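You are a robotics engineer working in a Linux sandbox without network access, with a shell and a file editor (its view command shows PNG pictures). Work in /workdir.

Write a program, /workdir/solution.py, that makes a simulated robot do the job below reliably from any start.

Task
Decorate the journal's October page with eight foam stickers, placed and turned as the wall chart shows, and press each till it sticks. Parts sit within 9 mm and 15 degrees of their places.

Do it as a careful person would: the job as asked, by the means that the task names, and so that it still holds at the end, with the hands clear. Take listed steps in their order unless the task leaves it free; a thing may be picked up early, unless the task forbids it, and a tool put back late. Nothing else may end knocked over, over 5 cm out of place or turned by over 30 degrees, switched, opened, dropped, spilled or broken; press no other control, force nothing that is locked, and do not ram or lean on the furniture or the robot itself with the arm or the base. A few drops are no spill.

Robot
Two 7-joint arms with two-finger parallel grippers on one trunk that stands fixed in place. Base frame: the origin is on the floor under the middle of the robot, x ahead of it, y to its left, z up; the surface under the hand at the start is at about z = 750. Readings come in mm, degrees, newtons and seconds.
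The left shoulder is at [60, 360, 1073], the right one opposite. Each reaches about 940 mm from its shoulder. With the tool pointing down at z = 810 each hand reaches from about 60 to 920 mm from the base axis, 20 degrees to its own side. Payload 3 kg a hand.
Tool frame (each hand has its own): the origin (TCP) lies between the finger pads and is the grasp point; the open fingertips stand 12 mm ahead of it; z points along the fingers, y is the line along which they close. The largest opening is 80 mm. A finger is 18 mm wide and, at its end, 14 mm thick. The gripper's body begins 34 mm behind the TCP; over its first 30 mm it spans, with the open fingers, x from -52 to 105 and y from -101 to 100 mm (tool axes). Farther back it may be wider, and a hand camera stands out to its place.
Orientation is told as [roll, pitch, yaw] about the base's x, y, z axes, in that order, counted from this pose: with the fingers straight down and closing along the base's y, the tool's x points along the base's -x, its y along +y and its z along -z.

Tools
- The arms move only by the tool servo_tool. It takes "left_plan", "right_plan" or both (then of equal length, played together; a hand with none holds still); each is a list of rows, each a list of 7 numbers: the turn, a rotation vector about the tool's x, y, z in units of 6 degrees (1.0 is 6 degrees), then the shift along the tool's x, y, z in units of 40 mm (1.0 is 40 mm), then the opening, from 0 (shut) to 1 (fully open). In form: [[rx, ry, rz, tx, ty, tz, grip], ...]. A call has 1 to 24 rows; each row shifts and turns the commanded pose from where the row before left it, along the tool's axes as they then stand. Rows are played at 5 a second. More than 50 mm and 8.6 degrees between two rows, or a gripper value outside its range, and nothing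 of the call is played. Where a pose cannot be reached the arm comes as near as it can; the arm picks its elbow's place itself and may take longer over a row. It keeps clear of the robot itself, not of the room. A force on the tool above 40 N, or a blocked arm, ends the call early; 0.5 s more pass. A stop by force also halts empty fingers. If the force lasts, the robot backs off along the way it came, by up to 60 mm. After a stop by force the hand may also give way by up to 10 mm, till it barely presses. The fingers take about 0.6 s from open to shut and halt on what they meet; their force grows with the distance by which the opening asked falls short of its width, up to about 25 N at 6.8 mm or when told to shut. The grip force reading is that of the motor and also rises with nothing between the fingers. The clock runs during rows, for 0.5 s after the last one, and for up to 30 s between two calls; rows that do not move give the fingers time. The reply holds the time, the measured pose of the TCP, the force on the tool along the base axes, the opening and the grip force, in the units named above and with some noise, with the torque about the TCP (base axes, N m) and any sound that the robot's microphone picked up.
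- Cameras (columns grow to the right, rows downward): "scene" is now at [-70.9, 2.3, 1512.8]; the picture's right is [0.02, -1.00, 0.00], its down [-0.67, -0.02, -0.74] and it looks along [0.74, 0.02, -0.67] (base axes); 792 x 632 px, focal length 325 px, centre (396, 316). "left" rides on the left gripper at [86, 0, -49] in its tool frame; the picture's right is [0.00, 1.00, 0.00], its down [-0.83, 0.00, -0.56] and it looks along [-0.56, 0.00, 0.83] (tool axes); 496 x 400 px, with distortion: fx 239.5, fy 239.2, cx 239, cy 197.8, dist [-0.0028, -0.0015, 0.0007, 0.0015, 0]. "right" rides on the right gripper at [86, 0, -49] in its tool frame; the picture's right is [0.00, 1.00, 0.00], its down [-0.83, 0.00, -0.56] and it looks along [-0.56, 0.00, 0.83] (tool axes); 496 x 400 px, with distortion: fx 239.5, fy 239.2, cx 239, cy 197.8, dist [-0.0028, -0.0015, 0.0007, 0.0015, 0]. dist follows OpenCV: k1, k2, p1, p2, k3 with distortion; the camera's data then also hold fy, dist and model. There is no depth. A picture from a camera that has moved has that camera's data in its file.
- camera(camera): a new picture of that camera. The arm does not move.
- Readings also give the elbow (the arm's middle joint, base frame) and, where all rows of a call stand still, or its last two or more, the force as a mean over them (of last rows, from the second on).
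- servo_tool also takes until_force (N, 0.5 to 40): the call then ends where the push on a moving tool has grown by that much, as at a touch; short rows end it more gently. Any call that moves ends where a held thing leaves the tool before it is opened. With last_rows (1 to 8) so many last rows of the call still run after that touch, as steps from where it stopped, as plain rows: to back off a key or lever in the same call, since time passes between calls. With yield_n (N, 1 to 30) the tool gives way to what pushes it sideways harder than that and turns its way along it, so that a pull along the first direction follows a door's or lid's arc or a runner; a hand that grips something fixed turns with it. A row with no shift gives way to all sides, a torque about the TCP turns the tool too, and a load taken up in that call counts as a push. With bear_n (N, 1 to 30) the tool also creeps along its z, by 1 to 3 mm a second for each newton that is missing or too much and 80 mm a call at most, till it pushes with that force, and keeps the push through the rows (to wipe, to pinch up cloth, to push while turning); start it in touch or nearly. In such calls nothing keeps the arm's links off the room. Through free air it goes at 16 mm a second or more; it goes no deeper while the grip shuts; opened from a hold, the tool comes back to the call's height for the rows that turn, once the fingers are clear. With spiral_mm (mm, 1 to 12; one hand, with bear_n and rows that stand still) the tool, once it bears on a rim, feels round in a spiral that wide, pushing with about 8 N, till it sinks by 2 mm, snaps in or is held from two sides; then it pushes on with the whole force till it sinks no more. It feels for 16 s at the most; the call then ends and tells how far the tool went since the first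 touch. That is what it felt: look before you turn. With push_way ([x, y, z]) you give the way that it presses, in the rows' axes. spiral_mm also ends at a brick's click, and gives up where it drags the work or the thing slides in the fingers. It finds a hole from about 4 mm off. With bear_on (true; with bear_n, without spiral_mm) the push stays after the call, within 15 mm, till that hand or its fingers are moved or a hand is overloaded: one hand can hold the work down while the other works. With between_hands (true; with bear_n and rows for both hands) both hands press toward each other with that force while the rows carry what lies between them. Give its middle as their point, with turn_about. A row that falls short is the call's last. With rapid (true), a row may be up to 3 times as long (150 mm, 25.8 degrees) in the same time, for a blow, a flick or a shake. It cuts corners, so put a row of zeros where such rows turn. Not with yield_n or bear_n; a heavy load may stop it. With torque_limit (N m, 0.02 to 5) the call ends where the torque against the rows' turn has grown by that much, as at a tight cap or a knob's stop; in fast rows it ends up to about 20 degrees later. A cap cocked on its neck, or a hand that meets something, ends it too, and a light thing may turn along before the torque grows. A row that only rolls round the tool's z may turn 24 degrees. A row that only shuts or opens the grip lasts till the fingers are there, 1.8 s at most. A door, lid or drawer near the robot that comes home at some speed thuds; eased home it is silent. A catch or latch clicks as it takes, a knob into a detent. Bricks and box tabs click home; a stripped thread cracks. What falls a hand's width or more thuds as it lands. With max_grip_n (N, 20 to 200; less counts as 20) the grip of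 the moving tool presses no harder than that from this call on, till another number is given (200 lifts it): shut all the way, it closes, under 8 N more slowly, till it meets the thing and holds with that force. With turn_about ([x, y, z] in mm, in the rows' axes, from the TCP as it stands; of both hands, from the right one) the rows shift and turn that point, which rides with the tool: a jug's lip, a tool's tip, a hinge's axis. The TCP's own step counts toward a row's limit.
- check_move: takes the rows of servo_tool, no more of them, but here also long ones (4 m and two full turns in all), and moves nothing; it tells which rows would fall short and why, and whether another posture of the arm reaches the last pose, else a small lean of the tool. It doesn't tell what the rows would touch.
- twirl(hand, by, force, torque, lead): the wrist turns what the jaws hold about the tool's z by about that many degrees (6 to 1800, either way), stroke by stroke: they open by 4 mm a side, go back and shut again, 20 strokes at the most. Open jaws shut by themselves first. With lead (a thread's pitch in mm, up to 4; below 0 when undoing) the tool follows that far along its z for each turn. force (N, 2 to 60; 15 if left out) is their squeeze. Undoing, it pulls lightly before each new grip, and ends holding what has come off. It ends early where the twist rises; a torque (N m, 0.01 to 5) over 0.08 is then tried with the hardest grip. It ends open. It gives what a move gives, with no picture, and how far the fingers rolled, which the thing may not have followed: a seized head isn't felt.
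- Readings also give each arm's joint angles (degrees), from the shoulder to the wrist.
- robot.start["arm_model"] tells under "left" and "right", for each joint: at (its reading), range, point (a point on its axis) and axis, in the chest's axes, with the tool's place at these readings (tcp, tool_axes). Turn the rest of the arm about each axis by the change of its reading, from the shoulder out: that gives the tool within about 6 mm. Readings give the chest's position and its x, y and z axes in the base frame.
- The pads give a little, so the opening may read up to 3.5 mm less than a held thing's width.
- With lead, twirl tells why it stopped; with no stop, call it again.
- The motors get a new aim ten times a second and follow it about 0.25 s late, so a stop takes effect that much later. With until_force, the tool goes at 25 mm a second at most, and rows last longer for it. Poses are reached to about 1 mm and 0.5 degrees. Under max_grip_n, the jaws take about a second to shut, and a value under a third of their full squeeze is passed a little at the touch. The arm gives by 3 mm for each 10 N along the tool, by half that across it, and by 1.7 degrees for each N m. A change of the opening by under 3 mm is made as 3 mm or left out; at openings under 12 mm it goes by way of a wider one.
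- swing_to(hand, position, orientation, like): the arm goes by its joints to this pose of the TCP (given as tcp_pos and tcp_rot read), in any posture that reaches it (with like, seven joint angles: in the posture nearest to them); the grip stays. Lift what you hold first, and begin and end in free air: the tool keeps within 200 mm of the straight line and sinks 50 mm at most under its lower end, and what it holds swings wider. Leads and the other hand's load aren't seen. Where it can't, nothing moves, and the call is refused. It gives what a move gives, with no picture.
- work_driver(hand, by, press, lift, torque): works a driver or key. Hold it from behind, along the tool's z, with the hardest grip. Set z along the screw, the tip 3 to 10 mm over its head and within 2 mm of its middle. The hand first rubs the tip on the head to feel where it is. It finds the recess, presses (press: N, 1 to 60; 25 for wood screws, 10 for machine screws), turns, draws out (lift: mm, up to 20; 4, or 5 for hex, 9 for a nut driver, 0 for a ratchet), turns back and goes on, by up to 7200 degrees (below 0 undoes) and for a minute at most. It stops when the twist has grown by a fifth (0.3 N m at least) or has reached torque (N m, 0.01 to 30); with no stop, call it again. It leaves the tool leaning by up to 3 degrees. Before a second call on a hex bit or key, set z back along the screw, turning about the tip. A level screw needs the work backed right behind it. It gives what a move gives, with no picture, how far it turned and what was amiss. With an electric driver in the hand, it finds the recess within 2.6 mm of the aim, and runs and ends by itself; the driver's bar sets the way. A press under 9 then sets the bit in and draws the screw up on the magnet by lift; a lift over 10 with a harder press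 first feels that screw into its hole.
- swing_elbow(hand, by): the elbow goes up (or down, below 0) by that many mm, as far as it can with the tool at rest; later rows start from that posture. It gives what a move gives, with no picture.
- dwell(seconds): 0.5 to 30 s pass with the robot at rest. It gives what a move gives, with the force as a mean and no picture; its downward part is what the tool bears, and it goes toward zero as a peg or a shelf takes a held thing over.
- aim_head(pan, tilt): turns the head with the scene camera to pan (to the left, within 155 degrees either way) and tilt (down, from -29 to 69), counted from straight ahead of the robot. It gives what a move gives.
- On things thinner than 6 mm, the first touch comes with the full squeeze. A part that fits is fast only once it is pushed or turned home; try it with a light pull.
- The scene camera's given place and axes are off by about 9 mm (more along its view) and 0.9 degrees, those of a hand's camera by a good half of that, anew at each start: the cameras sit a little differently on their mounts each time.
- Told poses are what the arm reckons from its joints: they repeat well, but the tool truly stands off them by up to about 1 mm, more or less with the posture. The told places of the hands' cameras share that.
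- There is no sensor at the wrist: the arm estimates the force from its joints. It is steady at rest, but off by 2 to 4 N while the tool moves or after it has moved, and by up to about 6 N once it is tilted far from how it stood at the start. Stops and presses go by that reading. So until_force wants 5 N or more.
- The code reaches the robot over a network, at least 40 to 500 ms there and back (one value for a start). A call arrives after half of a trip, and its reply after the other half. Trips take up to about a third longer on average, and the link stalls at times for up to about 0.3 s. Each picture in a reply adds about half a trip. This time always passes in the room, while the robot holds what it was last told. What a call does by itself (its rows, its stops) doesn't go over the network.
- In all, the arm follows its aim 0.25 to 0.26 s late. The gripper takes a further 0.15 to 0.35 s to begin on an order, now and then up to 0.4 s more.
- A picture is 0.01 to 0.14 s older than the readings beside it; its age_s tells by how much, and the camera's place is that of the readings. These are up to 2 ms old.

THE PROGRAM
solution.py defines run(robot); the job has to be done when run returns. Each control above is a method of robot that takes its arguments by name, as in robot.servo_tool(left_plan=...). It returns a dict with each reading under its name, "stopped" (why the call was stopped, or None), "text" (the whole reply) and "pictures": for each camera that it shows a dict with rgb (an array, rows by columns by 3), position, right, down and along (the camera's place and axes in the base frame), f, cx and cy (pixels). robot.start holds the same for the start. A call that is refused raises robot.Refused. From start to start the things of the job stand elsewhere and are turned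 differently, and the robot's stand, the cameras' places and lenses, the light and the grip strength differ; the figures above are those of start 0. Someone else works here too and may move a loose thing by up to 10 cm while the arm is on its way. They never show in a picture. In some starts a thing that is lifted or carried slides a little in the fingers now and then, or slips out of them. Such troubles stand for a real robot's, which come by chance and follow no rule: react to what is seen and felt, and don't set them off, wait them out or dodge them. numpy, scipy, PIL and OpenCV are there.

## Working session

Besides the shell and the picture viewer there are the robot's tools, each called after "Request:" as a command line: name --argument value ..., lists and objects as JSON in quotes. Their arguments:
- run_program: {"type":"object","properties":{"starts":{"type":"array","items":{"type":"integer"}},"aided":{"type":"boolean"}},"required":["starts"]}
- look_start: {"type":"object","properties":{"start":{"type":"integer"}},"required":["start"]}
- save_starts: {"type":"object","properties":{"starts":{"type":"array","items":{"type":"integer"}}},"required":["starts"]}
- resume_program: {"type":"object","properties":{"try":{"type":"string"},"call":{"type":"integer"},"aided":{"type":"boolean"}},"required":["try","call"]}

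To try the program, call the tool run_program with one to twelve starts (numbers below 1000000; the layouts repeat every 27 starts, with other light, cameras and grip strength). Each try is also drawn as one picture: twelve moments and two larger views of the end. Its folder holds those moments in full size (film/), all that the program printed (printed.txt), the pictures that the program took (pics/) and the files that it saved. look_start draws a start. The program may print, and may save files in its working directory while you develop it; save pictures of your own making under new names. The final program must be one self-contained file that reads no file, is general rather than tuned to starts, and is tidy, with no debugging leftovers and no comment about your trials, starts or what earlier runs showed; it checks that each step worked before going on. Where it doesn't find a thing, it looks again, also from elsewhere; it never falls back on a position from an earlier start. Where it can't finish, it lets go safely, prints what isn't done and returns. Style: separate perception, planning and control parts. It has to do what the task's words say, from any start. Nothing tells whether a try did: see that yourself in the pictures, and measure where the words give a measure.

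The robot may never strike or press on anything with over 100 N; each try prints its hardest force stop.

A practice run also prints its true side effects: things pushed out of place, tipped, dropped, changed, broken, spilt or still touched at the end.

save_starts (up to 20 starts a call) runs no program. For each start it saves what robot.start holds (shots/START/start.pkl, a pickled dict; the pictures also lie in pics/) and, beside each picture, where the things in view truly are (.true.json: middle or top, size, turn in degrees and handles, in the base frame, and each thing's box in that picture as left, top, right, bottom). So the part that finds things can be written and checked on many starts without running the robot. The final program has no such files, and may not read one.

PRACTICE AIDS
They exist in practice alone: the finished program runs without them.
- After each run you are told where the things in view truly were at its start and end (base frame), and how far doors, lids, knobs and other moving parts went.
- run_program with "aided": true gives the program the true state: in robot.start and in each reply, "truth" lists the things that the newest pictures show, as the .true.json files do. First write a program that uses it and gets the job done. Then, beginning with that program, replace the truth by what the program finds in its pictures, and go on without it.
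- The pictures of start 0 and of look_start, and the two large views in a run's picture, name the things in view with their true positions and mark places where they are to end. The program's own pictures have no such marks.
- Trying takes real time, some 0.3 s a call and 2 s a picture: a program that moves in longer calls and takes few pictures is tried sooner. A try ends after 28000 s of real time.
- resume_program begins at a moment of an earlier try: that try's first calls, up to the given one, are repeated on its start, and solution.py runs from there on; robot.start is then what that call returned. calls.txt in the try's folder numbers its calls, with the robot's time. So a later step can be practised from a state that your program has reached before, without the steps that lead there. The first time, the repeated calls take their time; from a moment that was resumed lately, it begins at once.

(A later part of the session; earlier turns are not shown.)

```bash
cd /workdir && wc -l parts/* && cat parts/p8_job*
```

```text
    59 parts/p0_head.py
   122 parts/p1_geometry.py
   157 parts/p2_view.py
   137 parts/p3_patterns.py
   192 parts/p4_chart.py
   174 parts/p5_desk.py
   512 parts/p6_planning.py
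   196 parts/p7_control.py
   778 parts/p8_job.py
  2327 total


# ---------------------------------------------------------------------------------------------
# The job
# ---------------------------------------------------------------------------------------------

CLOSE_ENOUGH = (4.0, 6.0)     # offset and turn at which a sticker is left where it lies
GOOD_ENOUGH = (6.0, 10.0)     # the same, once it has been moved several times
TOLERANCE = (9.0, 15.0)
PRESS_FORCE, PRESS_SECONDS = 9.0, 2.0
LEAST_LEAN = 12.0             # a sticker that seems to lean less is handled as a level one
RELAY_COST = 1.2              # of laying a sticker down on its way, to grip it anew
ASKEW_COST = 20.0             # of not doing so with one that hangs askew in the fingers
CLEAR_COST = 25.0             # a dearer move would bring the fingers onto something
MOVES_IN_A_ROW, MOST_MOVES, MOST_VAIN_HUNTS = 5, 14, 4    # for each sticker
ROUNDS = 4


def within(offset, limits):
    return offset[0] <= limits[0] and offset[1] <= limits[1]


class Desk:
    """What is known of the things on the desk."""

    def __init__(self, obstacles, page):
        self.obstacles, self.page = obstacles, page
        self.places = {}     # of the stickers, where they were last seen or let go
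        self.rack = None
        self.litter = np.zeros((0, 2))    # points of other low things, which may roll at a touch

    def on_page(self, place, margin=0.0):
        over = np.all(np.abs(self.page.inward(place.xy)) < PAGE_SIZE / 2 + margin)
        return over and place.z < RAIL_Z

    def beyond_spine(self, point):
        return np.all(self.page.inward(point) > PAGE_SIZE / 2 * [-1.1, 1.0])

    def in_plain_view(self, place):
        """Whether a sticker at this place lies level, with no rail to hide it."""
        return not place.lean and (place.z > RAIL_Z or not self.rack.covers(place.xy))

    def page_moved_to(self, page):
        for sticker, place in self.places.items():
            if self.on_page(place):
                self.places[sticker] = page.carrying(place.relative_to(self.page))
        self.page = page

    def rack_moved(self, seen):
        """Follow the rack after some of the untouched stickers on it, and those after the rack."""
        self.rack.follow(seen)
        for sticker, home in self.rack.homes.items():
            self.places[sticker] = seen.get(sticker, self.rack.place.carrying(home))

    def note_litter(self, views, middle, reach):
        """Replace what is known of the other low things around a point by what views show."""
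        self.litter = self.litter[np.abs(self.litter - middle).max(1) > reach]
        found = loose_things(views, middle, reach, self.around(None).clutter)
        self.litter = np.r_[self.litter, found]

    def grounds(self, point, reach):
        """The heights that a sticker can rest on within reach of a point."""
        beyond_page = np.max(np.abs(self.page.inward(point)) - PAGE_SIZE / 2)
        heights = [] if beyond_page < -reach or self.rack.covers(point, -reach) else [TABLE_Z]
        if beyond_page < reach:
            heights += [PAGE_Z]
        if self.rack.covers(point, reach):
            heights += [RACK_FLOOR_Z, RAIL_Z]
        return heights

    def settled(self, sticker, place):
        """A roughly measured place, corrected by what the sticker must be resting on."""
        if place.lean < LEAST_LEAN:
            place = Place(*place[:4])
        errors = sticker.lowest_at(place) - np.array(self.grounds(place.xy, 15.0))
        error = min(errors, key=abs)
        resting = abs(error) < 3.0 + place.lean / 10 or errors.max() < 0.0
        return place._replace(z=place.z - error) if resting else place

    def gripping_places(self, sticker):
        """Level places to take a sticker at; for a leaning one, also lower and toward its foot."""
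        place = self.places[sticker]
        if not place.lean:
            return [place]
        downhill = np.array([place.lean_y, -place.lean_x]) / place.lean
        tips = [z for z in [*self.grounds(place.xy, 30.0), place.z - 8.0]
                if max(place.z - PAD_HEIGHT, TABLE_Z) <= z < place.z - 1.0]
        return [Place(*(place.xy + aside * downhill), z + THICKNESS, place.turn)
                for z, aside in product(tips or [TABLE_Z], (0.0, 4.0, 8.0, 12.0))]

    def around(self, handled):
        """What is in the way when a sticker is handled."""
        spine = PAGE_SIZE[1] / 2
        facing_page = grid(np.arange(-105.0, 106.0, 3.0), np.arange(spine + 1, spine + 40, 4.0))
        this_page = grid(np.linspace(-0.5, 0.5, 53), np.linspace(-0.5, 0.5, 35)) * PAGE_SIZE
        points = [self.rack.tops(), at_height(self.litter, self.page.z),
                  at_height(self.page.outward(this_page.reshape(-1, 2)), self.page.z),
                  at_height(self.page.outward(facing_page.reshape(-1, 2)), self.page.z + 8.0)]
        for sticker, place in self.places.items():
            if sticker is not handled:
                rings = np.r_[sticker.outline[::3], 0.5 * sticker.outline[::12]]
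                points.append(place.on_face(turned(rings, place.turn)))
        return Surroundings(self.obstacles, np.concatenate(points))

    def raised_things(self, handled):
        clutter = self.around(handled).clutter
        return clutter[np.abs(clutter[:, 2] - self.page.z) > 1.0, :2]

    def goal_is_free(self, sticker):
        room = np.float32(self.page.carrying(sticker.goal).outward(sticker.face.outline))
        return not any(cv2.intersectConvexConvex(room, np.float32(place.outward(other.outline)))[0]
                       for other, place in self.places.items() if other is not sticker)

    def resting_places(self, sticker, lettering):
        """Free places to lay a sticker on and grip it anew: on the page, then on the table."""
        things = self.page.inward(self.raised_things(sticker))
        taken = cKDTree(np.r_[things, lettering.points[::20]])

        def free_spots(xs, ys, liked):
            spots, chosen = grid(xs, ys).reshape(-1, 2), []
            room = taken.query(spots)[0] - np.linalg.norm(sticker.outline, axis=1).max()
            merit = np.minimum(room, 8.0) - 0.01 * np.linalg.norm(spots - liked, axis=1)
            for spot in spots[np.argsort(-merit)[:np.sum(merit > -2.0)]]:
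                if all(np.linalg.norm(spot - other) > 35 for other in chosen):
                    chosen.append(spot)
            return chosen

        on_page = free_spots(np.arange(-80.0, 81.0, 8.0), np.arange(-44.0, 45.0, 8.0), (-50, -20))
        on_table = free_spots([-180.0, -220.0], np.arange(-240.0, 1.0, 60.0), (-180, -180))
        spots = [*at_height(on_page[:4], THICKNESS).reshape(-1, 3),
                 *at_height(on_table[:2], TABLE_Z + THICKNESS - PAGE_Z).reshape(-1, 3)]
        return [self.page.carrying(Place(*spot, turn))
                for spot in spots for turn in (0, 30, -30, 60, -60, 90, -90, 135, -135, 180)]


def places_to_look(middle):
    """A point, then points around it, the nearest first."""
    offsets = grid(*[170.0 * np.arange(-3, 4)] * 2).reshape(-1, 2)
    points = middle + offsets[np.argsort(np.linalg.norm(offsets, axis=1), kind="stable")]
    return [point for point in points if 270 < point[0] < 950 and abs(point[1]) < 500]


class Job:
    def __init__(self, robot):
        self.arms = {hand: Arm(robot, hand) for hand in HANDS}
        self.working = None
        self.desk = self.lettering = None
        self.stickers = []
        self.penalties = defaultdict(float)    # sticker's side -> added costs of its grips
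        self.lost = set()      # stickers whose place and height must be found anew
        self.ways = {}         # sticker -> points that it was carried over, the last first
        self.moves, self.vain_hunts = Counter(), Counter()
        self.placed, self.pressed = set(), set()
        self.troubles = {}

    # --- moving ---

    def go(self, arm, pose, pace=40.0):
        arm.follow(plan_route(arm.hand, arm.pose, pose, self.desk.obstacles, arm.holding), pace)

    def travel(self, hand, pose):
        """Take an empty hand to a pose, with the other one out of the way."""
        arm = self.arms[hand]
        if self.working != hand or arm.winding > MOST_WINDING:
            self.park()
        self.working = hand
        try:
            self.go(arm, pose)
        except OutOfReach:
            self.park()
            self.working = hand
            self.go(arm, pose)
        return arm

    def park(self):
        """Take the working hand aside, and unwind its arm there."""
        arm = self.arms.get(self.working)
        if arm is None:
            return
        try:
            self.go(arm, PARKED[arm.hand])
        except OutOfReach:
            if np.linalg.norm(arm.pose[:3] - PARKED[arm.hand][:3]) > 100.0:
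                raise
        if arm.winding > 30.0 or np.linalg.norm(arm.pose - PARKED[arm.hand]) > 5.0:
            arm.unwind(PARKED[arm.hand], PARKED_JOINTS)
        self.working = None

    def with_change_of_arm(self, hand, cost):
        return cost + (0.0 if hand == self.working else 0.7)

    def overview(self, point, z, distance, frames=1):
        """A steep view of a point of the desk by the better placed arm; None if out of reach."""
        plans = {hand: plan_view(hand, np.r_[point, z], distance, self.desk.obstacles, arm.pose)
                 for hand, arm in self.arms.items()}
        hand = min(HANDS, key=lambda hand: self.with_change_of_arm(hand, plans[hand][0]))
        cost, pose = plans[hand]
        if not np.isfinite(cost):
            return None
        self.arms[hand].set_opening(FULL_OPENING)
        try:
            return self.travel(hand, pose).look(frames)
        except OutOfReach:
            return None

    # --- getting ready ---

    def face_wall(self, arm):
        """Yield views of the wall ahead from several places."""
        side = np.sign(SHOULDER[arm.hand][1])
        for x, y, z in ((680, 250, 1100), (680, 80, 1100), (640, 420, 1100), (600, 200, 1220),
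                        (660, 330, 1040), (620, 130, 1040), (600, 500, 1160)):
            arm.follow([np.array([x, side * y, z, 0.0, CAMERA_SLANT - 90.0])])
            yield arm.look()

    def calibrate(self, arm):
        """Measure how the camera sits, from views that show each pad against the bare wall."""
        arm.set_opening(FULL_OPENING)
        marks = {}
        for view in self.face_wall(arm):
            marks = {side: pad_marks(view, side) or marks.get(side) for side in (-1, 1)}
            mount = measure_mount(view, marks) if all(marks.values()) else None
            if mount is not None:
                arm.mount = mount
                return
        raise Failure(f"the {arm.hand} camera doesn't show the finger pads")

    def study_chart(self, arm):
        """Find the chart, judge its distance from two views, and read it from close by."""
        for far in self.face_wall(arm):
            far_corners = find_chart_frame(far)
            if far_corners is None:
                continue
            closer = 70.0 * unit(far.rays(far_corners).mean(0))
            arm.follow([raised(arm.pose + np.r_[closer, 0, 0], 20.0)])
            near = arm.look()
            near_corners = find_chart_frame(near)
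            if near_corners is None:
                continue
            frame = triangulate([far, near], [far_corners, near_corners])
            distance = max(np.ptp(frame[:, 2]) * near.lens[1, 1] / 250.0, 220.0)
            for farther, aside in ((1.0, 0.0), (1.1, 50.0), (1.25, -50.0)):
                eye = frame.mean(0) + [-farther * distance, aside, 0.23 * farther * distance]
                pose = np.r_[eye - arm.axes @ CAMERA_AT, arm.pose[3:]]
                if np.isfinite(reach_costs(arm.hand, pose[None])[0]):
                    arm.follow([pose])
                    view = arm.look(frames=4)
                    corners = find_chart_frame(view)
                    chart = None if corners is None else read_chart(view, corners)
                    if chart:
                        return chart
        return None

    def scan(self, arm, point):
        """A view of the desk around a point from well above, and the stereo points in it."""
        middle = aimed_poses(np.r_[point, TABLE_Z], 390.0, [0.0], [10.0])[0]
        views = []
        for step in ((0, 0), (0, 40), (-40, 0), (0, -40), (40, 0)):
            arm.follow([middle + np.r_[step, 0, 0, 0]])
            views.append(arm.look())
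        return views[0], stereo_points(views)

    def prepare(self):
        for arm in self.arms.values():
            arm.follow([raised(arm.pose, max(1050.0 - arm.pose[2], 0.0)), PARKED[arm.hand]])
        chart, scans = None, []
        for hand, point in (("left", (640, 180)), ("right", (700, -120))):
            arm = self.arms[hand]
            self.calibrate(arm)
            chart = chart or self.study_chart(arm)
            scans.append(self.scan(arm, point))
            arm.follow([PARKED[hand]])
        if not chart:
            raise Failure("the wall chart couldn't be read")
        self.stickers, self.lettering = chart
        views, points = zip(*scans)
        ahead = views[0].on_level([views[0].lens[:2, 2]], PAGE_Z)[0]
        self.desk = Desk(Obstacles(np.concatenate(points)), Place(*ahead, PAGE_Z, 0.0))
        if not self.note_page(views[0], reach=220.0):
            self.see_page()
        self.find_rack(views[::-1])

    def stickers_around(self, point):
        """The places of the stickers that lie at the rails' height around a point."""
        places = {}
        for distance in (240.0, 290.0, 200.0):
            view = self.overview(point, RAIL_Z, distance)
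            for sticker in self.stickers if view else ():
                seen = sticker.pattern.search(view, Place(*point, RAIL_Z + THICKNESS, 0.0), 140)
                if seen and seen.score > sticker.pattern.sure_score:
                    places[sticker] = seen.place
            if len(places) in (0, STICKER_COUNT):
                break
            point = np.mean([place.xy for place in places.values()], 0)
        return places

    def find_rack(self, views):
        """Note where the stickers lie on the first green thing that carries most of them."""
        middle = np.mean([view.eye[:2] for view in views], 0)
        others = (self.overview(point, RAIL_Z, 330.0) for point in places_to_look(middle))
        for view in filter(None, chain(views, others)):
            for patch in green_patches(view):
                places = self.stickers_around(patch)
                if len(places) > STICKER_COUNT // 2:
                    self.desk.rack = Rack(places)
                    self.lost = set(self.stickers) - set(places)
                    self.desk.places = places | dict.fromkeys(self.lost, self.desk.rack.place)
< truncated lines 319-481 >
...another sticker lies in its place")
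        grips.span += 0.1 * desk.places[sticker].lean
        at_source = {hand: self.with_change_of_arm(hand, self.taking_costs(hand, sticker, grips))
                     .min(0) for hand in HANDS}
        (_, hand, grip), rest = self.plan_move(sticker, grips, at_source, most_cost)
        if on_rail(desk.places[sticker]) and not (grip.depth or self.arms[hand].touches):
            self.feel_page(hand, sticker)
        self.moves[sticker] += 1
        self.discourage(sticker.up, grip, 0.4)
        self.ways.pop(sticker, None)
        self.pressed.clear()    # the fingers may brush any of them loose
        try:
            arm = self.pick(hand, sticker, grip)
        except Failure:
            self.discourage(sticker.up, grip, 1.2)
            raise
        arm.trail = [arm.pose]
        try:
            arm.follow([raised(arm.pose, 12.0 + grip.depth)], pace=4.0)
            if sticker.up is sticker.back and not rest:
                arm, grip, rest = self.hand_over(arm, sticker, grip)
            self.lay(arm, sticker, grip, rest.relative_to(desk.page) if rest else sticker.goal)
        except Failure:
            desk.places[sticker] = Place(*arm.pose[:2], TABLE_Z + THICKNESS, 0.0)
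            self.ways[sticker] = subdivided([*arm.trail, arm.pose], 20.0, 360.0)[::-1, :2]
            raise

    def feel_page(self, hand, sticker):
        """Touch the page at a free place, so that the hand can then skim closely over a rail."""
        for rest in self.desk.resting_places(sticker, self.lettering):
            pose = within_twist(hand, raised(np.r_[rest[:4], 0.0], TIP_REACH - THICKNESS))
            if approach_costs(hand, pose[None], self.desk.obstacles)[0] < 1.0:
                arm = self.travel(hand, hover_over(hand, pose, self.desk.obstacles))
                arm.set_opening(15.0)
                arm.set_down(pose)
                arm.follow([raised(pose, 20.0)])
                return

    def sweep_rack(self, sticker):
        """Draw the shut fingertips through the rack: a sticker on edge shows once it is toppled."""
        for lane in self.desk.rack.lanes():
            hand, poses = plan_sweep(lane, self.desk.around(sticker))
            if len(poses) > 1:
                arm = self.travel(hand, hover_over(hand, poses[0], self.desk.obstacles))
                arm.set_opening(0.0)
                if not arm.feel_down(poses[0], 28.0):
                    arm.shift((poses[-1] - poses[0])[:3], 5.0, until_force=8.0)
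                self.let_go()

    def pick(self, hand, sticker, grip):
        desk = self.desk
        best = self.taking_costs(hand, sticker, alone(grip)).argmin()
        pose = contact_poses(hand, grip, desk.gripping_places(sticker)[best])
        arm = self.travel(hand, hover_over(hand, pose, desk.obstacles))
        arm.set_opening(grip.span + 2 * PICK_PLAY)
        if desk.in_plain_view(desk.places[sticker]):
            desk.places[sticker] = self.last_look(arm, sticker, (7.0, 12.0))
            pose = contact_poses(hand, grip, desk.places[sticker])
        # From here on, a step that goes wrong may leave the sticker anywhere.
        desk.rack.homes.pop(sticker, None)
        self.lost.add(sticker)
        place = desk.places[sticker]
        if on_rail(place):
            arm.feel_down(raised(pose, arm.touch_height - (grip.depth or -0.7)), 11.0)
        else:
            arm.set_down(pose, 4.0 if desk.on_page(place) and not place.lean else 28.0)
        if arm.pose[2] - tip_depth(grip.tilt) - arm.touch_height > place.z - 1.5:
            raise Failure("a finger came down on something")
        if not arm.grip(grip.width, SQUASH if grip.depth else 0.75 * SQUASH):
            raise Failure("the fingers didn't get hold of it")
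        return arm

    def carry(self, arm, pose):
        """Take a held sticker to a pose."""
        if arm.holding:
            self.go(arm, pose, pace=25.0)
        if not arm.holding:
            raise Failure("it slipped out of the fingers")

    def grip_as_held(self, arm, sticker, grip):
        """The grip as the camera shows it now; as it was, if the sticker doesn't show clearly."""
        hand = hand_place(arm.pose)
        turn = hand.turn - grip.yaw
        expected = Place(*(hand.xy - turned([grip.x, grip.y], turn)),
                         hand.z - tip_depth(grip.tilt) + THICKNESS + grip.depth, turn)
        seen = grip.tilt > -15 and sticker.pattern.search(
            arm.look(), expected, 10, 36, arm.squash(grip))
        if not seen:
            return grip
        held, relative = grip.copy(), hand.relative_to(seen.place)
        held.x, held.y, held.yaw = relative.x, relative.y, relative.turn
        return held

    def hand_over(self, giver, sticker, given):
        """Turn a held sticker over by upturning the hand, and take it with the other hand.

        Returns the other arm with its grip, and the resting place if its move ends at one.
        """
        taker = next(arm for arm in self.arms.values() if arm is not giver)
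        meeting, offer = MEETING[giver.hand], offering_pose(giver.hand, given)
        aside = meeting + [0.0, 0.55 * PARKED[giver.hand][1], 0.0, 0.0, 0.0]
        turning = subdivided([meeting, offer, aside], 20.0, 15.0)
        if clearances(giver.hand, turning, self.desk.obstacles).min() < 10.0:
            raise Failure("there is no room to turn it over")
        self.carry(giver, meeting)
        if giver.winding > 60.0:
            giver.unwind(meeting, MEETING_JOINTS)
        above = raised(MEETING[taker.hand], 90.0)
        way_in = [PARKED[taker.hand], np.r_[PARKED[taker.hand][:2], above[2], 0.0, 0.0]]
        try:
            giver.follow([offer])
            taker.follow([*way_in, above])
            grip, rest = self.receive(taker, giver, sticker, given)
        except Failure:
            taker.set_opening(FULL_OPENING)
            taker.follow([raised(taker.pose, above[2] - taker.pose[2]), *way_in[::-1]])
            giver.follow([meeting, raised(meeting, CARRY_Z - meeting[2])])
            raise
        taker.trail = [taker.pose]
        giver.follow([aside])
        self.park()
        self.working = taker.hand
        return taker, grip, rest

    def receive(self, taker, giver, sticker, given):
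        """Grip a sticker that the other hand holds out; returns the grip and the resting place."""
        if not giver.holding:
            raise Failure("it slipped out of the fingers")
        sticker.up, grips = sticker.face, self.grips_on(sticker.face)
        place, fingertips = offered(giver.pose, given)
        taker.follow([np.r_[place.xy, place.z + TIP_REACH + HOVER, MEETING[taker.hand][3:]]])
        seen = sticker.pattern.search(taker.look(), place, 12, 36, giver.squash(given))
        place = seen.place if seen else place
        at_source = {giver.hand: np.full(len(grips), np.inf),
                     taker.hand: receiving_costs(taker.hand, grips, place, fingertips)}
        (_, _, grip), rest = self.plan_move(sticker, grips, at_source, np.inf)
        taker.set_opening(grip.span + 2 * PICK_PLAY)
        pose = raised(contact_poses(taker.hand, grip, place), -grip.depth)
        taker.feel_down(pose, 14.0)
        if taker.pose[2] > pose[2] + grip.depth:
            raise Failure("a finger came down on something")
        if not taker.grip(grip.width, SQUASH, 1.5 * FOAM_SQUEEZE[1]):    # firmer between four pads
            raise Failure("the other hand didn't get hold of it")
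        giver.set_opening(given.span + 2 * PICK_PLAY)
        taker.follow([raised(taker.pose, 50.0)], pace=8.0)
        if not taker.holding:
            raise Failure("it slipped out of the fingers")
        return grip, rest

    def lay(self, arm, sticker, grip, end_on_page):
        """Carry a held sticker to a place on the page, and let go of it there."""
        desk, hand = self.desk, arm.hand
        planned = desk.page.carrying(end_on_page)
        laying = contact_poses(hand, grip, planned)
        for distance in (115.0, 200.0):
            cost, pose = plan_view(hand, np.r_[desk.page.xy, PAGE_Z], distance, desk.obstacles,
                                   laying, steadiness=3.0)
            if np.isfinite(cost):
                self.carry(arm, pose)
                if self.note_page(arm.look()):
                    break
        around, grips, end = desk.around(sticker), alone(grip), desk.page.carrying(end_on_page)
        if not within(end.offset_from(planned), (4.0, 2.0)):
            end = next((end for end in (end, *desk.resting_places(sticker, self.lettering))
                        if laying_costs(hand, grips, end, around)[0] < CLEAR_COST), None)
            if end is None:
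                raise Failure("there is no place to lay it with this grip")
        self.carry(arm, raised(contact_poses(hand, grip, end), 15.0))
        held = self.grip_as_held(arm, sticker, grip)
        if np.isfinite(pose_costs(hand, contact_poses(hand, held, end)[None], desk.obstacles)[0]):
            grip = held
        pose = contact_poses(hand, grip, end)
        lift = LIFTS[release_costs(grips, pose[None], around).argmin()]
        if lift:
            arm.feel_down(raised(pose, arm.touch_height + lift), 4.0)
        else:
            arm.set_down(pose)
        arm.set_opening(grip.span + 2 * RELEASE_PLAY)
        desk.places[sticker] = end
        self.lost.discard(sticker)
        arm.follow([raised(arm.pose, 10.0)], pace=5.0)
        arm.set_opening(arm.asked_opening + 12.0)    # in case it still hangs on a pad
        arm.follow([raised(arm.pose, 12.0)], pace=12.0)

    def press(self, sticker):
        """Press a sticker onto the page with the shut fingertips."""
        place, contacts, costs = self.desk.places[sticker], press_contacts(), {}
        for hand, arm in self.arms.items():
            poses = raised(contact_poses(hand, contacts, place), THICKNESS)
            costs[hand] = (self.with_change_of_arm(hand, contacts.cost)
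                           + approach_costs(hand, poses, self.desk.obstacles)
                           + 0.002 * np.abs(poses[:, 3] - arm.pose[3]))
        cost, hand, contact = cheapest(costs, contacts)
        if not np.isfinite(cost):
            raise Failure("the fingers can't get at it")
        pose = contact_poses(hand, contact, place)
        arm = self.travel(hand, hover_over(hand, pose, self.desk.obstacles))
        place = self.last_look(arm, sticker, (6.0, 10.0))
        arm.set_opening(0.0)
        top = raised(contact_poses(hand, contact, place), THICKNESS)
        if arm.press_down(top, PRESS_FORCE, PRESS_SECONDS) < 0.8 * PRESS_FORCE:
            raise Failure("it wasn't pressed hard enough")

    # --- the steps of the job ---

    def offset(self, sticker):
        """How far a sticker is from its goal, by what was last seen."""
        return self.desk.places[sticker].offset_from(self.desk.page.carrying(sticker.goal))

    def lies_at_goal(self, sticker, limits):
        flat = sticker.up is sticker.face and not self.desk.places[sticker].lean
        return flat and within(self.offset(sticker), limits)

    def give_up_step(self, sticker, failure):
        self.troubles[sticker] = str(failure)
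        self.let_go()

    def bring_to_goal(self, sticker, most_cost):
        """Look and move a sticker in turn, until it is seen to lie at its goal."""
        for moves_left in range(MOVES_IN_A_ROW, -1, -1):
            try:
                self.locate(sticker)
                limits = CLOSE_ENOUGH if self.moves[sticker] < 3 else GOOD_ENOUGH
                if self.lies_at_goal(sticker, limits):
                    self.placed.add(sticker)
                    return
                if not moves_left or self.moves[sticker] >= MOST_MOVES:
                    raise Impasse("it couldn't be brought to its place")
                self.transfer(sticker, most_cost)
            except Failure as failure:
                self.give_up_step(sticker, failure)
                if isinstance(failure, Impasse):
                    return

    def fasten(self, sticker):
        """Press a placed sticker; after a press that didn't work, look for it and press anew."""
        for attempt in range(3):
            try:
                if attempt:
                    self.locate(sticker)
                if self.lies_at_goal(sticker, TOLERANCE):
                    self.press(sticker)
                    self.pressed.add(sticker)
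                return
            except Failure as failure:
                self.give_up_step(sticker, failure)

    def inspect(self):
        """Look at the page, and strike off the stickers that aren't at their goals any more."""
        for sticker in [sticker for sticker in self.stickers if sticker in self.placed]:
            try:
                self.locate(sticker)
                if not self.lies_at_goal(sticker, np.add(GOOD_ENOUGH, 1.0)):
                    raise Failure("it was shifted from its place")
            except Failure as failure:
                self.troubles[sticker] = str(failure)
                self.placed.discard(sticker)
                self.pressed.discard(sticker)

    def decorate(self):
        for _ in range(ROUNDS):
            for most_cost, sticker in product((CLEAR_COST, CLEAR_COST, np.inf), self.stickers):
                if sticker not in self.placed:
                    self.bring_to_goal(sticker, most_cost)
            for sticker in self.stickers:
                if sticker in self.placed - self.pressed:
                    self.fasten(sticker)
            self.inspect()
            if len(self.pressed) == len(self.stickers):
                return

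    def let_go(self):
        """Free the working hand: set down what it holds, and lift it off the desk."""
        arm = self.arms.get(self.working)
        if arm is None:
            return
        if arm.holding:
            arm.shift(DOWN * (arm.pose[2] - TABLE_Z), 3.0, rest=0, until_force=6.0)
            arm.shift(-DOWN, 1.0)
        if arm.asked_opening > 0.0:
            arm.set_opening(max(arm.asked_opening, arm.opening) + SQUASH + 2 * RELEASE_PLAY)
        arm.shift(-DOWN * max(CARRY_Z - arm.pose[2], 0.0), 10.0)

    def withdraw(self):
        self.let_go()
        self.park()

    def report(self):
        for sticker in self.stickers:
            if sticker in self.pressed:
                distance, turn = self.offset(sticker)
                print(f"Done: {sticker.name}, off by {distance:.1f} mm and {turn:.0f} degrees.")
            else:
                trouble = self.troubles.get(sticker, "it wasn't placed and pressed")
                print(f"Not done: {sticker.name}: {trouble}.")


def run(robot):
    job = Job(robot)
    try:
        job.prepare()
        job.decorate()
    except Failure as failure:
        print(f"The job was given up: {failure}.")
    try:
        job.withdraw()
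    except Failure as failure:
        print(f"The hands couldn't be parked: {failure}.")
    job.report()
```

```bash
cd /workdir && sed -n 315,485p parts/p8_job.py
```

```text
        seen = (self.lettering.search(view, page, 15, 8) if reach < 200 else None) \
            or self.lettering.search(view, page, reach, 45)
        if seen:
            self.desk.page_moved_to(seen.place)
        return bool(seen)

    def see_page(self):
        """Measure the page's place; returns a view of the whole page."""
        for point in places_to_look(self.desk.page.xy):
            view = self.overview(point, PAGE_Z, 240.0)
            if view and self.note_page(view):
                if np.linalg.norm(self.desk.page.xy - point) < 25:
                    return view
                return self.see_page()
        raise Failure("the October page wasn't found")

    def note_rack(self, view, rack):
        """Look for the untouched stickers on a rack at this place, and follow it if they show."""
        homes = self.desk.rack.homes
        found = {sticker: sticker.pattern.search(view, rack.carrying(home), 20, 30)
                 for sticker, home in homes.items()}
        seen = {sticker: sighting.place for sticker, sighting in found.items() if sighting}
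        if len(seen) > len(homes) / 2:
            self.desk.rack_moved(seen)

    def locate(self, sticker):
        """Measure a sticker's place, and that of the page or rack that it lies on."""
        desk = self.desk
        if desk.on_page(desk.places[sticker], margin=10.0):
            view = self.see_page()
        else:
            view = self.overview(desk.places[sticker].xy, desk.places[sticker].z, 220.0)
            if view:
                self.note_rack(view, desk.rack.place)
        seen = None
        if view and sticker not in self.lost:
            seen = sticker.pattern.search(view, desk.places[sticker], 10, 30)
        if seen:
            desk.places[sticker] = seen.place
        else:
            self.find_again(sticker)
        return desk.places[sticker]

    def find_again(self, sticker):
        """Find a lost sticker; if it moved along with the rack, follow the rack too."""
        desk = self.desk
        self.lost.add(sticker)
        place, view, near_views = self.hunt(sticker)
        self.lost.discard(sticker)
        home = desk.rack.homes.get(sticker)
        if home and place.z > RAIL_Z and place.lean < LEAST_LEAN:
            self.note_rack(view, place.carrying(Place(0, 0, 0, 0).relative_to(home)))
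        desk.places[sticker] = desk.settled(sticker, place)
        desk.note_litter(near_views, place.xy, 80.0)
        if home and not within(place.offset_from(desk.rack.place.carrying(home)), (4.0, 8.0)):
            del desk.rack.homes[sticker]

    def hunt(self, sticker):
        """Look for a sticker along its last way and all around; returns its place and views."""
        desk, last = self.desk, self.desk.places[sticker].xy
        if self.vain_hunts[sticker] >= MOST_VAIN_HUNTS:
            raise Impasse("it wasn't found")
        way, visited = [*self.ways.get(sticker, []), last], []
        if self.vain_hunts[sticker] >= 2 and any(desk.rack.covers(point, 20.0) for point in way):
            self.sweep_rack(sticker)
        for point in chain(way, [desk.rack.place.xy, desk.page.xy], places_to_look(last)):
            # The sticker sheets beyond the journal show the same pictures.
            if desk.beyond_spine(point) or any(
                    np.linalg.norm(point - other) < 80 for other in visited):
                continue
            visited.append(point)
            view = self.overview(point, PAGE_Z, 260.0 - 30.0 * self.vain_hunts[sticker], frames=2)
            if view is None:
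                continue
            planes = [Place(*point, z + THICKNESS, 0.0) for z in desk.grounds(point, 120.0)]
            if np.linalg.norm(point - desk.rack.place.xy) < 130:
                planes += desk.rack.slopes()
            for side in (sticker.face, sticker.back):
                for rough in side.pattern.likely_places(view, planes, 120):
                    # The print on the facing page has outlines like those of the blank backs.
                    doubtful = side is sticker.back and desk.beyond_spine(rough.xy)
                    if doubtful and not self.vain_hunts[sticker]:
                        continue
                    place, near_views = self.confirm(side.pattern, rough)
                    if place:
                        sticker.up, self.vain_hunts[sticker] = side, 0
                        return place, view, near_views
        self.vain_hunts[sticker] += 1
        raise Impasse("it wasn't found")

    def confirm(self, pattern, rough):
        """A sticker's place, height and lean, None if it isn't there; and the near views of it."""
        first = self.overview(rough.xy, np.clip(rough.z, TABLE_Z, RAIL_Z), 180.0, frames=2)
        if not (first and pattern.search(first, rough, 30, 30, leniency=0.1)):
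            return None, []
        arm = self.arms[self.working]
        poses = arm.pose + np.outer([40.0, -40.0], np.r_[heading(arm.pose[3] + 90.0), 0, 0, 0])
        self.go(arm, poses[pose_costs(arm.hand, poses, self.desk.obstacles).argmin()])
        faces = np.add(self.desk.grounds(rough.xy, 30.0), THICKNESS)
        views = [first, arm.look(frames=2)]
        return pattern.place_in_space(views, rough, faces), views

    def last_look(self, arm, sticker, limits):
        """From just above a sticker, measure its place once more."""
        expected, hover = self.desk.places[sticker], arm.pose
        seen = sticker.pattern.search(arm.look(), expected, 12, 30)
        if not seen:    # a lamp may glare on it from just there
            self.go(arm, way_up(arm.hand, hover, 50.0, self.desk.obstacles)[0])
            seen = sticker.pattern.search(arm.look(), expected, 12, 30)
            self.go(arm, hover)
        if not (seen and within(seen.place.offset_from(expected), limits)):
            self.lost.add(sticker)
            raise Failure("it wasn't where it had been seen")
        return seen.place

    # --- handling ---

    def taking_costs(self, hand, sticker, grips):
        """For each of a sticker's gripping places, the costs of these grips there."""
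        desk, around = self.desk, self.desk.around(sticker)
        return np.array([picking_costs(hand, grips, level, around)
                         + leaning_costs(grips, desk.places[sticker], level)
                         for level in desk.gripping_places(sticker)])

    def grips_on(self, side):
        grips = grip_contacts(side).copy()
        grips.cost += self.penalties[side]
        return grips

    def plan_move(self, sticker, grips, at_source, most_cost):
        """The grip for a sticker's next move, and the resting place if the move ends at one."""
        desk, around = self.desk, self.desk.around(sticker)
        goal = desk.page.carrying(sticker.goal)
        at_end = {hand: laying_costs(hand, grips, goal, around) for hand in HANDS}
        if sticker.up is sticker.back:
            at_end = {giver: handing_costs(sticker) + min(at_end[taker].min(), 2 * RELAY_COST)
                      for giver, taker in (HANDS, HANDS[::-1])}
        rests = desk.resting_places(sticker, self.lettering)
        cost, move = plan_transfer(grips, at_source, at_end, rests, around,
                                   ASKEW_COST if desk.places[sticker].lean else 0.0,
                                   RELAY_COST * (1 + self.moves[sticker] / 3))
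        if cost >= most_cost:
            raise Impasse("no grip on it is within reach and clear of other things")
        return move

    def discourage(self, side, grip, by):
        """Make like grips less welcome, should the sticker need moving again."""
        grips = grip_contacts(side)
        alike = np.abs(wrapped(2 * (grips.yaw - grip.yaw))) < 20
        self.penalties[side] += by * alike * (1 + 0.5 * (grips.tilt == grip.tilt))

    def transfer(self, sticker, most_cost):
        """Move a sticker to its goal, face up, or to a place from which that can be done."""
        desk, grips = self.desk, self.grips_on(sticker.up)
        if not desk.goal_is_free(sticker):
            raise Impasse("another sticker lies in its place")
        grips.span += 0.1 * desk.places[sticker].lean
        at_source = {hand: self.with_change_of_arm(hand, self.taking_costs(hand, sticker, grips))
                     .min(0) for hand in HANDS}
        (_, hand, grip), rest = self.plan_move(sticker, grips, at_source, most_cost)
        if on_rail(desk.places[sticker]) and not (grip.depth or self.arms[hand].touches):
            self.feel_page(hand, sticker)
        self.moves[sticker] += 1
        self.discourage(sticker.up, grip, 0.4)
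        self.ways.pop(sticker, None)
        self.pressed.clear()    # the fingers may brush any of them loose
        try:
            arm = self.pick(hand, sticker, grip)
        except Failure:
            self.discourage(sticker.up, grip, 1.2)
            raise
```

```bash
cd /workdir && cat parts/p3_patterns.py; ls tries 2>/dev/null | tail -15; ls | head -50
```

```text
# ---------------------------------------------------------------------------------------------
# Perception: finding known flat pictures
# ---------------------------------------------------------------------------------------------

FINE = 2    # pixels per mm of the patterns cut from the chart
IN_PLANE = ("x", "y", "turn")
ASKEW = (*IN_PLANE, "lean_x", "lean_y")
UNSQUASHED = np.zeros(2)


class Sighting(NamedTuple):
    place: Place
    score: float    # correlation with the pattern; 1 is a perfect match


def standardised(values):
    values = values - values.mean(0)
    return values.ravel() / max(np.linalg.norm(values), 1e-9)


class Pattern:
    """A flat picture of known size, cut from the chart, that can be looked for in views."""

    def __init__(self, layer, sheet, mask, middle, least_score):
        """layer: name of the views' layer that sheet is from; middle: in pixels of sheet."""
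        self.layer, self.least_score = layer, least_score
        self.sure_score = least_score + 0.1     # for a match where nothing was expected
        self.sheet, self.mask, self.middle = np.atleast_3d(sheet), mask.astype(np.float32), middle
        self.points = (np.argwhere(mask) - middle) / FINE
        self.values = self.sheet[mask]
        self.radius = int(np.linalg.norm(self.points, axis=1).max()) + 2

    def stencil(self, turn):
        """The pattern so turned, at one pixel per mm: its mask and its standardised values."""
        span = np.arange(-self.radius, self.radius + 1)
        source = (self.middle + FINE * turned(grid(span, span), -turn))[..., ::-1]
        source = source.astype(np.float32)
        mask = cv2.remap(self.mask, source, None, cv2.INTER_LINEAR) > 0.5
        soft = cv2.GaussianBlur(self.sheet, (0, 0), FINE)
        values = np.atleast_3d(cv2.remap(soft, source, None, cv2.INTER_LINEAR))
        values[mask] = standardised(values[mask]).reshape(-1, values.shape[2])
        return mask.astype(np.float32), values * mask[..., None]

    def search(self, view, around, reach, turn_range=180.0, squash=UNSQUASHED, leniency=0.0):
        """The best sighting within reach of a place and in its plane, or None."""
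        span = np.arange(-int(reach) - self.radius, int(reach) + self.radius + 1)
        points = around.on_face(grid(span, span))
        seen = view.sample(view.free, points) > 0.99
        if seen.sum() < 0.5 * len(self.points) / FINE ** 2:
            return None
        plan = np.atleast_3d(view.sample(getattr(view, self.layer), points))
        plan = (plan - np.median(plan[seen], 0)) * seen[..., None]
        plan = np.atleast_3d(cv2.GaussianBlur(plan, (0, 0), 0.8))
        channels, power = cv2.split(plan), np.sum(plan ** 2, 2)
        floor = 0.1 * self.values.var(0).sum()
        step = min(12.0, 200.0 / self.radius)
        peaks = []
        for turn in around.turn + step * np.arange(-(turn_range // step), turn_range // step + 1):
            mask, values = self.stencil(turn)
            area = mask.sum()
            sums = sum(cv2.matchTemplate(channel, mask, cv2.TM_CCORR) ** 2 for channel in channels)
            spread = cv2.matchTemplate(power, mask, cv2.TM_CCORR) - sums / area
            score = (cv2.matchTemplate(plan, values, cv2.TM_CCORR)
                     / np.sqrt(np.maximum(spread, floor * area)))
            best = np.unravel_index(np.argmax(score), score.shape)
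            middle = around.on_face(np.subtract(best, int(reach)))
            peaks.append((score[best], Place(*middle, turn, around.lean_x, around.lean_y)))
        peaks.sort(key=lambda peak: -peak[0])
        free = ASKEW if around.lean else IN_PLANE
        fits = [self.refine([view], place, free, squash) for _, place in peaks[:3]]
        best = max(fits, key=lambda fit: fit.score)
        in_range = best.place.offset_from(around)[1] <= turn_range + step
        return best if in_range and best.score >= self.least_score - leniency else None

    def likely_places(self, view, planes, reach):
        """The best level and the best leaning matches near some planes, the likeliest first."""
        found = filter(None, (self.search(view, plane, reach, leniency=0.1) for plane in planes))
        found = [seen if seen.score > self.least_score else self.refine([view], seen.place, ASKEW)
                 for seen in found]
        found = sorted((seen for seen in found if seen.score > self.least_score),
                       key=lambda seen: -seen.score + 0.05 * bool(seen.place.lean))
        level = [seen for seen in found if not seen.place.lean]
        return [seen.place for seen in found if seen in found[:2] + level[:1]]

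    def place_in_space(self, views, rough, levels):
        """The place near a rough one that all views agree upon, or None.

        It is a level place at one of some heights, unless another one fits clearly better.
        """
        def best_fit(starts, free):
            return max((self.refine(views, place, free) for place in starts),
                       key=lambda seen: seen.score)

        found = [self.search(view, rough, 30, 30, leniency=0.1) for view in views]
        if not all(found):
            return None
        pixels = [[view.pixels(np.array(seen.place[:3]))] for view, seen in zip(views, found)]
        middle, turn = triangulate(views, pixels)[0], found[0].place.turn
        leans = [found[0].place[4:], *(25.0 * heading(np.arange(0.0, 360.0, 90.0)))]
        free = best_fit((Place(*middle, turn, *lean) for lean in leans), Place._fields)
        level = best_fit((Place(*views[0].on_level(pixels[0], z)[0], z, turn) for z in levels),
                         IN_PLANE)
        leaning = 1.0 - free.score < 0.7 * (1.0 - level.score) - 0.01
        for place, score in [free] if leaning else [level, free]:
            if TABLE_Z < place.z < RAIL_Z + 40 and score > self.sure_score:
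                return place
        return None

    def spread_out(self, place, squash):
        """The pattern's points at a place, narrowed along a vector by the share that it is long."""
        points = turned(self.points[::2], place.turn)
        return place.on_face(points - np.outer(points @ unit(squash), squash))[None]

    def refine(self, views, place, free, squash=UNSQUASHED):
        """Fit some fields of the place so that the pattern agrees best with all the views."""
        shown = [view.sample(view.free, self.spread_out(place, squash))[0] > 0.99 for view in views]
        if min(part.mean() for part in shown) < 0.6:
            return Sighting(place, 0.0)
        wanted = np.concatenate([standardised(self.values[::2][part]) for part in shown])

        def observed(guess):
            return np.concatenate([standardised(view.sample(
                getattr(view, self.layer), self.spread_out(Place(*guess), squash))[0][part])
                for view, part in zip(views, shown)])

        steps = np.diag([0.4, 0.4, 0.4, 30.0 / self.radius, 2.0, 2.0])[np.isin(Place._fields, free)]
        guess = np.array(place, float)
        for _ in range(20):
            slopes = np.stack([observed(guess + s) - observed(guess - s) for s in steps], 1) / 2
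            change = np.linalg.lstsq(slopes, wanted - observed(guess), rcond=None)[0]
            guess += np.clip(change, -3, 3) @ steps
            if np.abs(change).max() < 0.03:
                break
        guess[3] = wrapped(guess[3])
        return Sighting(Place(*guess), float(observed(guess) @ wanted) / len(views))
__pycache__
build.sh
dev
parts
pics
runs
shots
solution.py
start0
view
```

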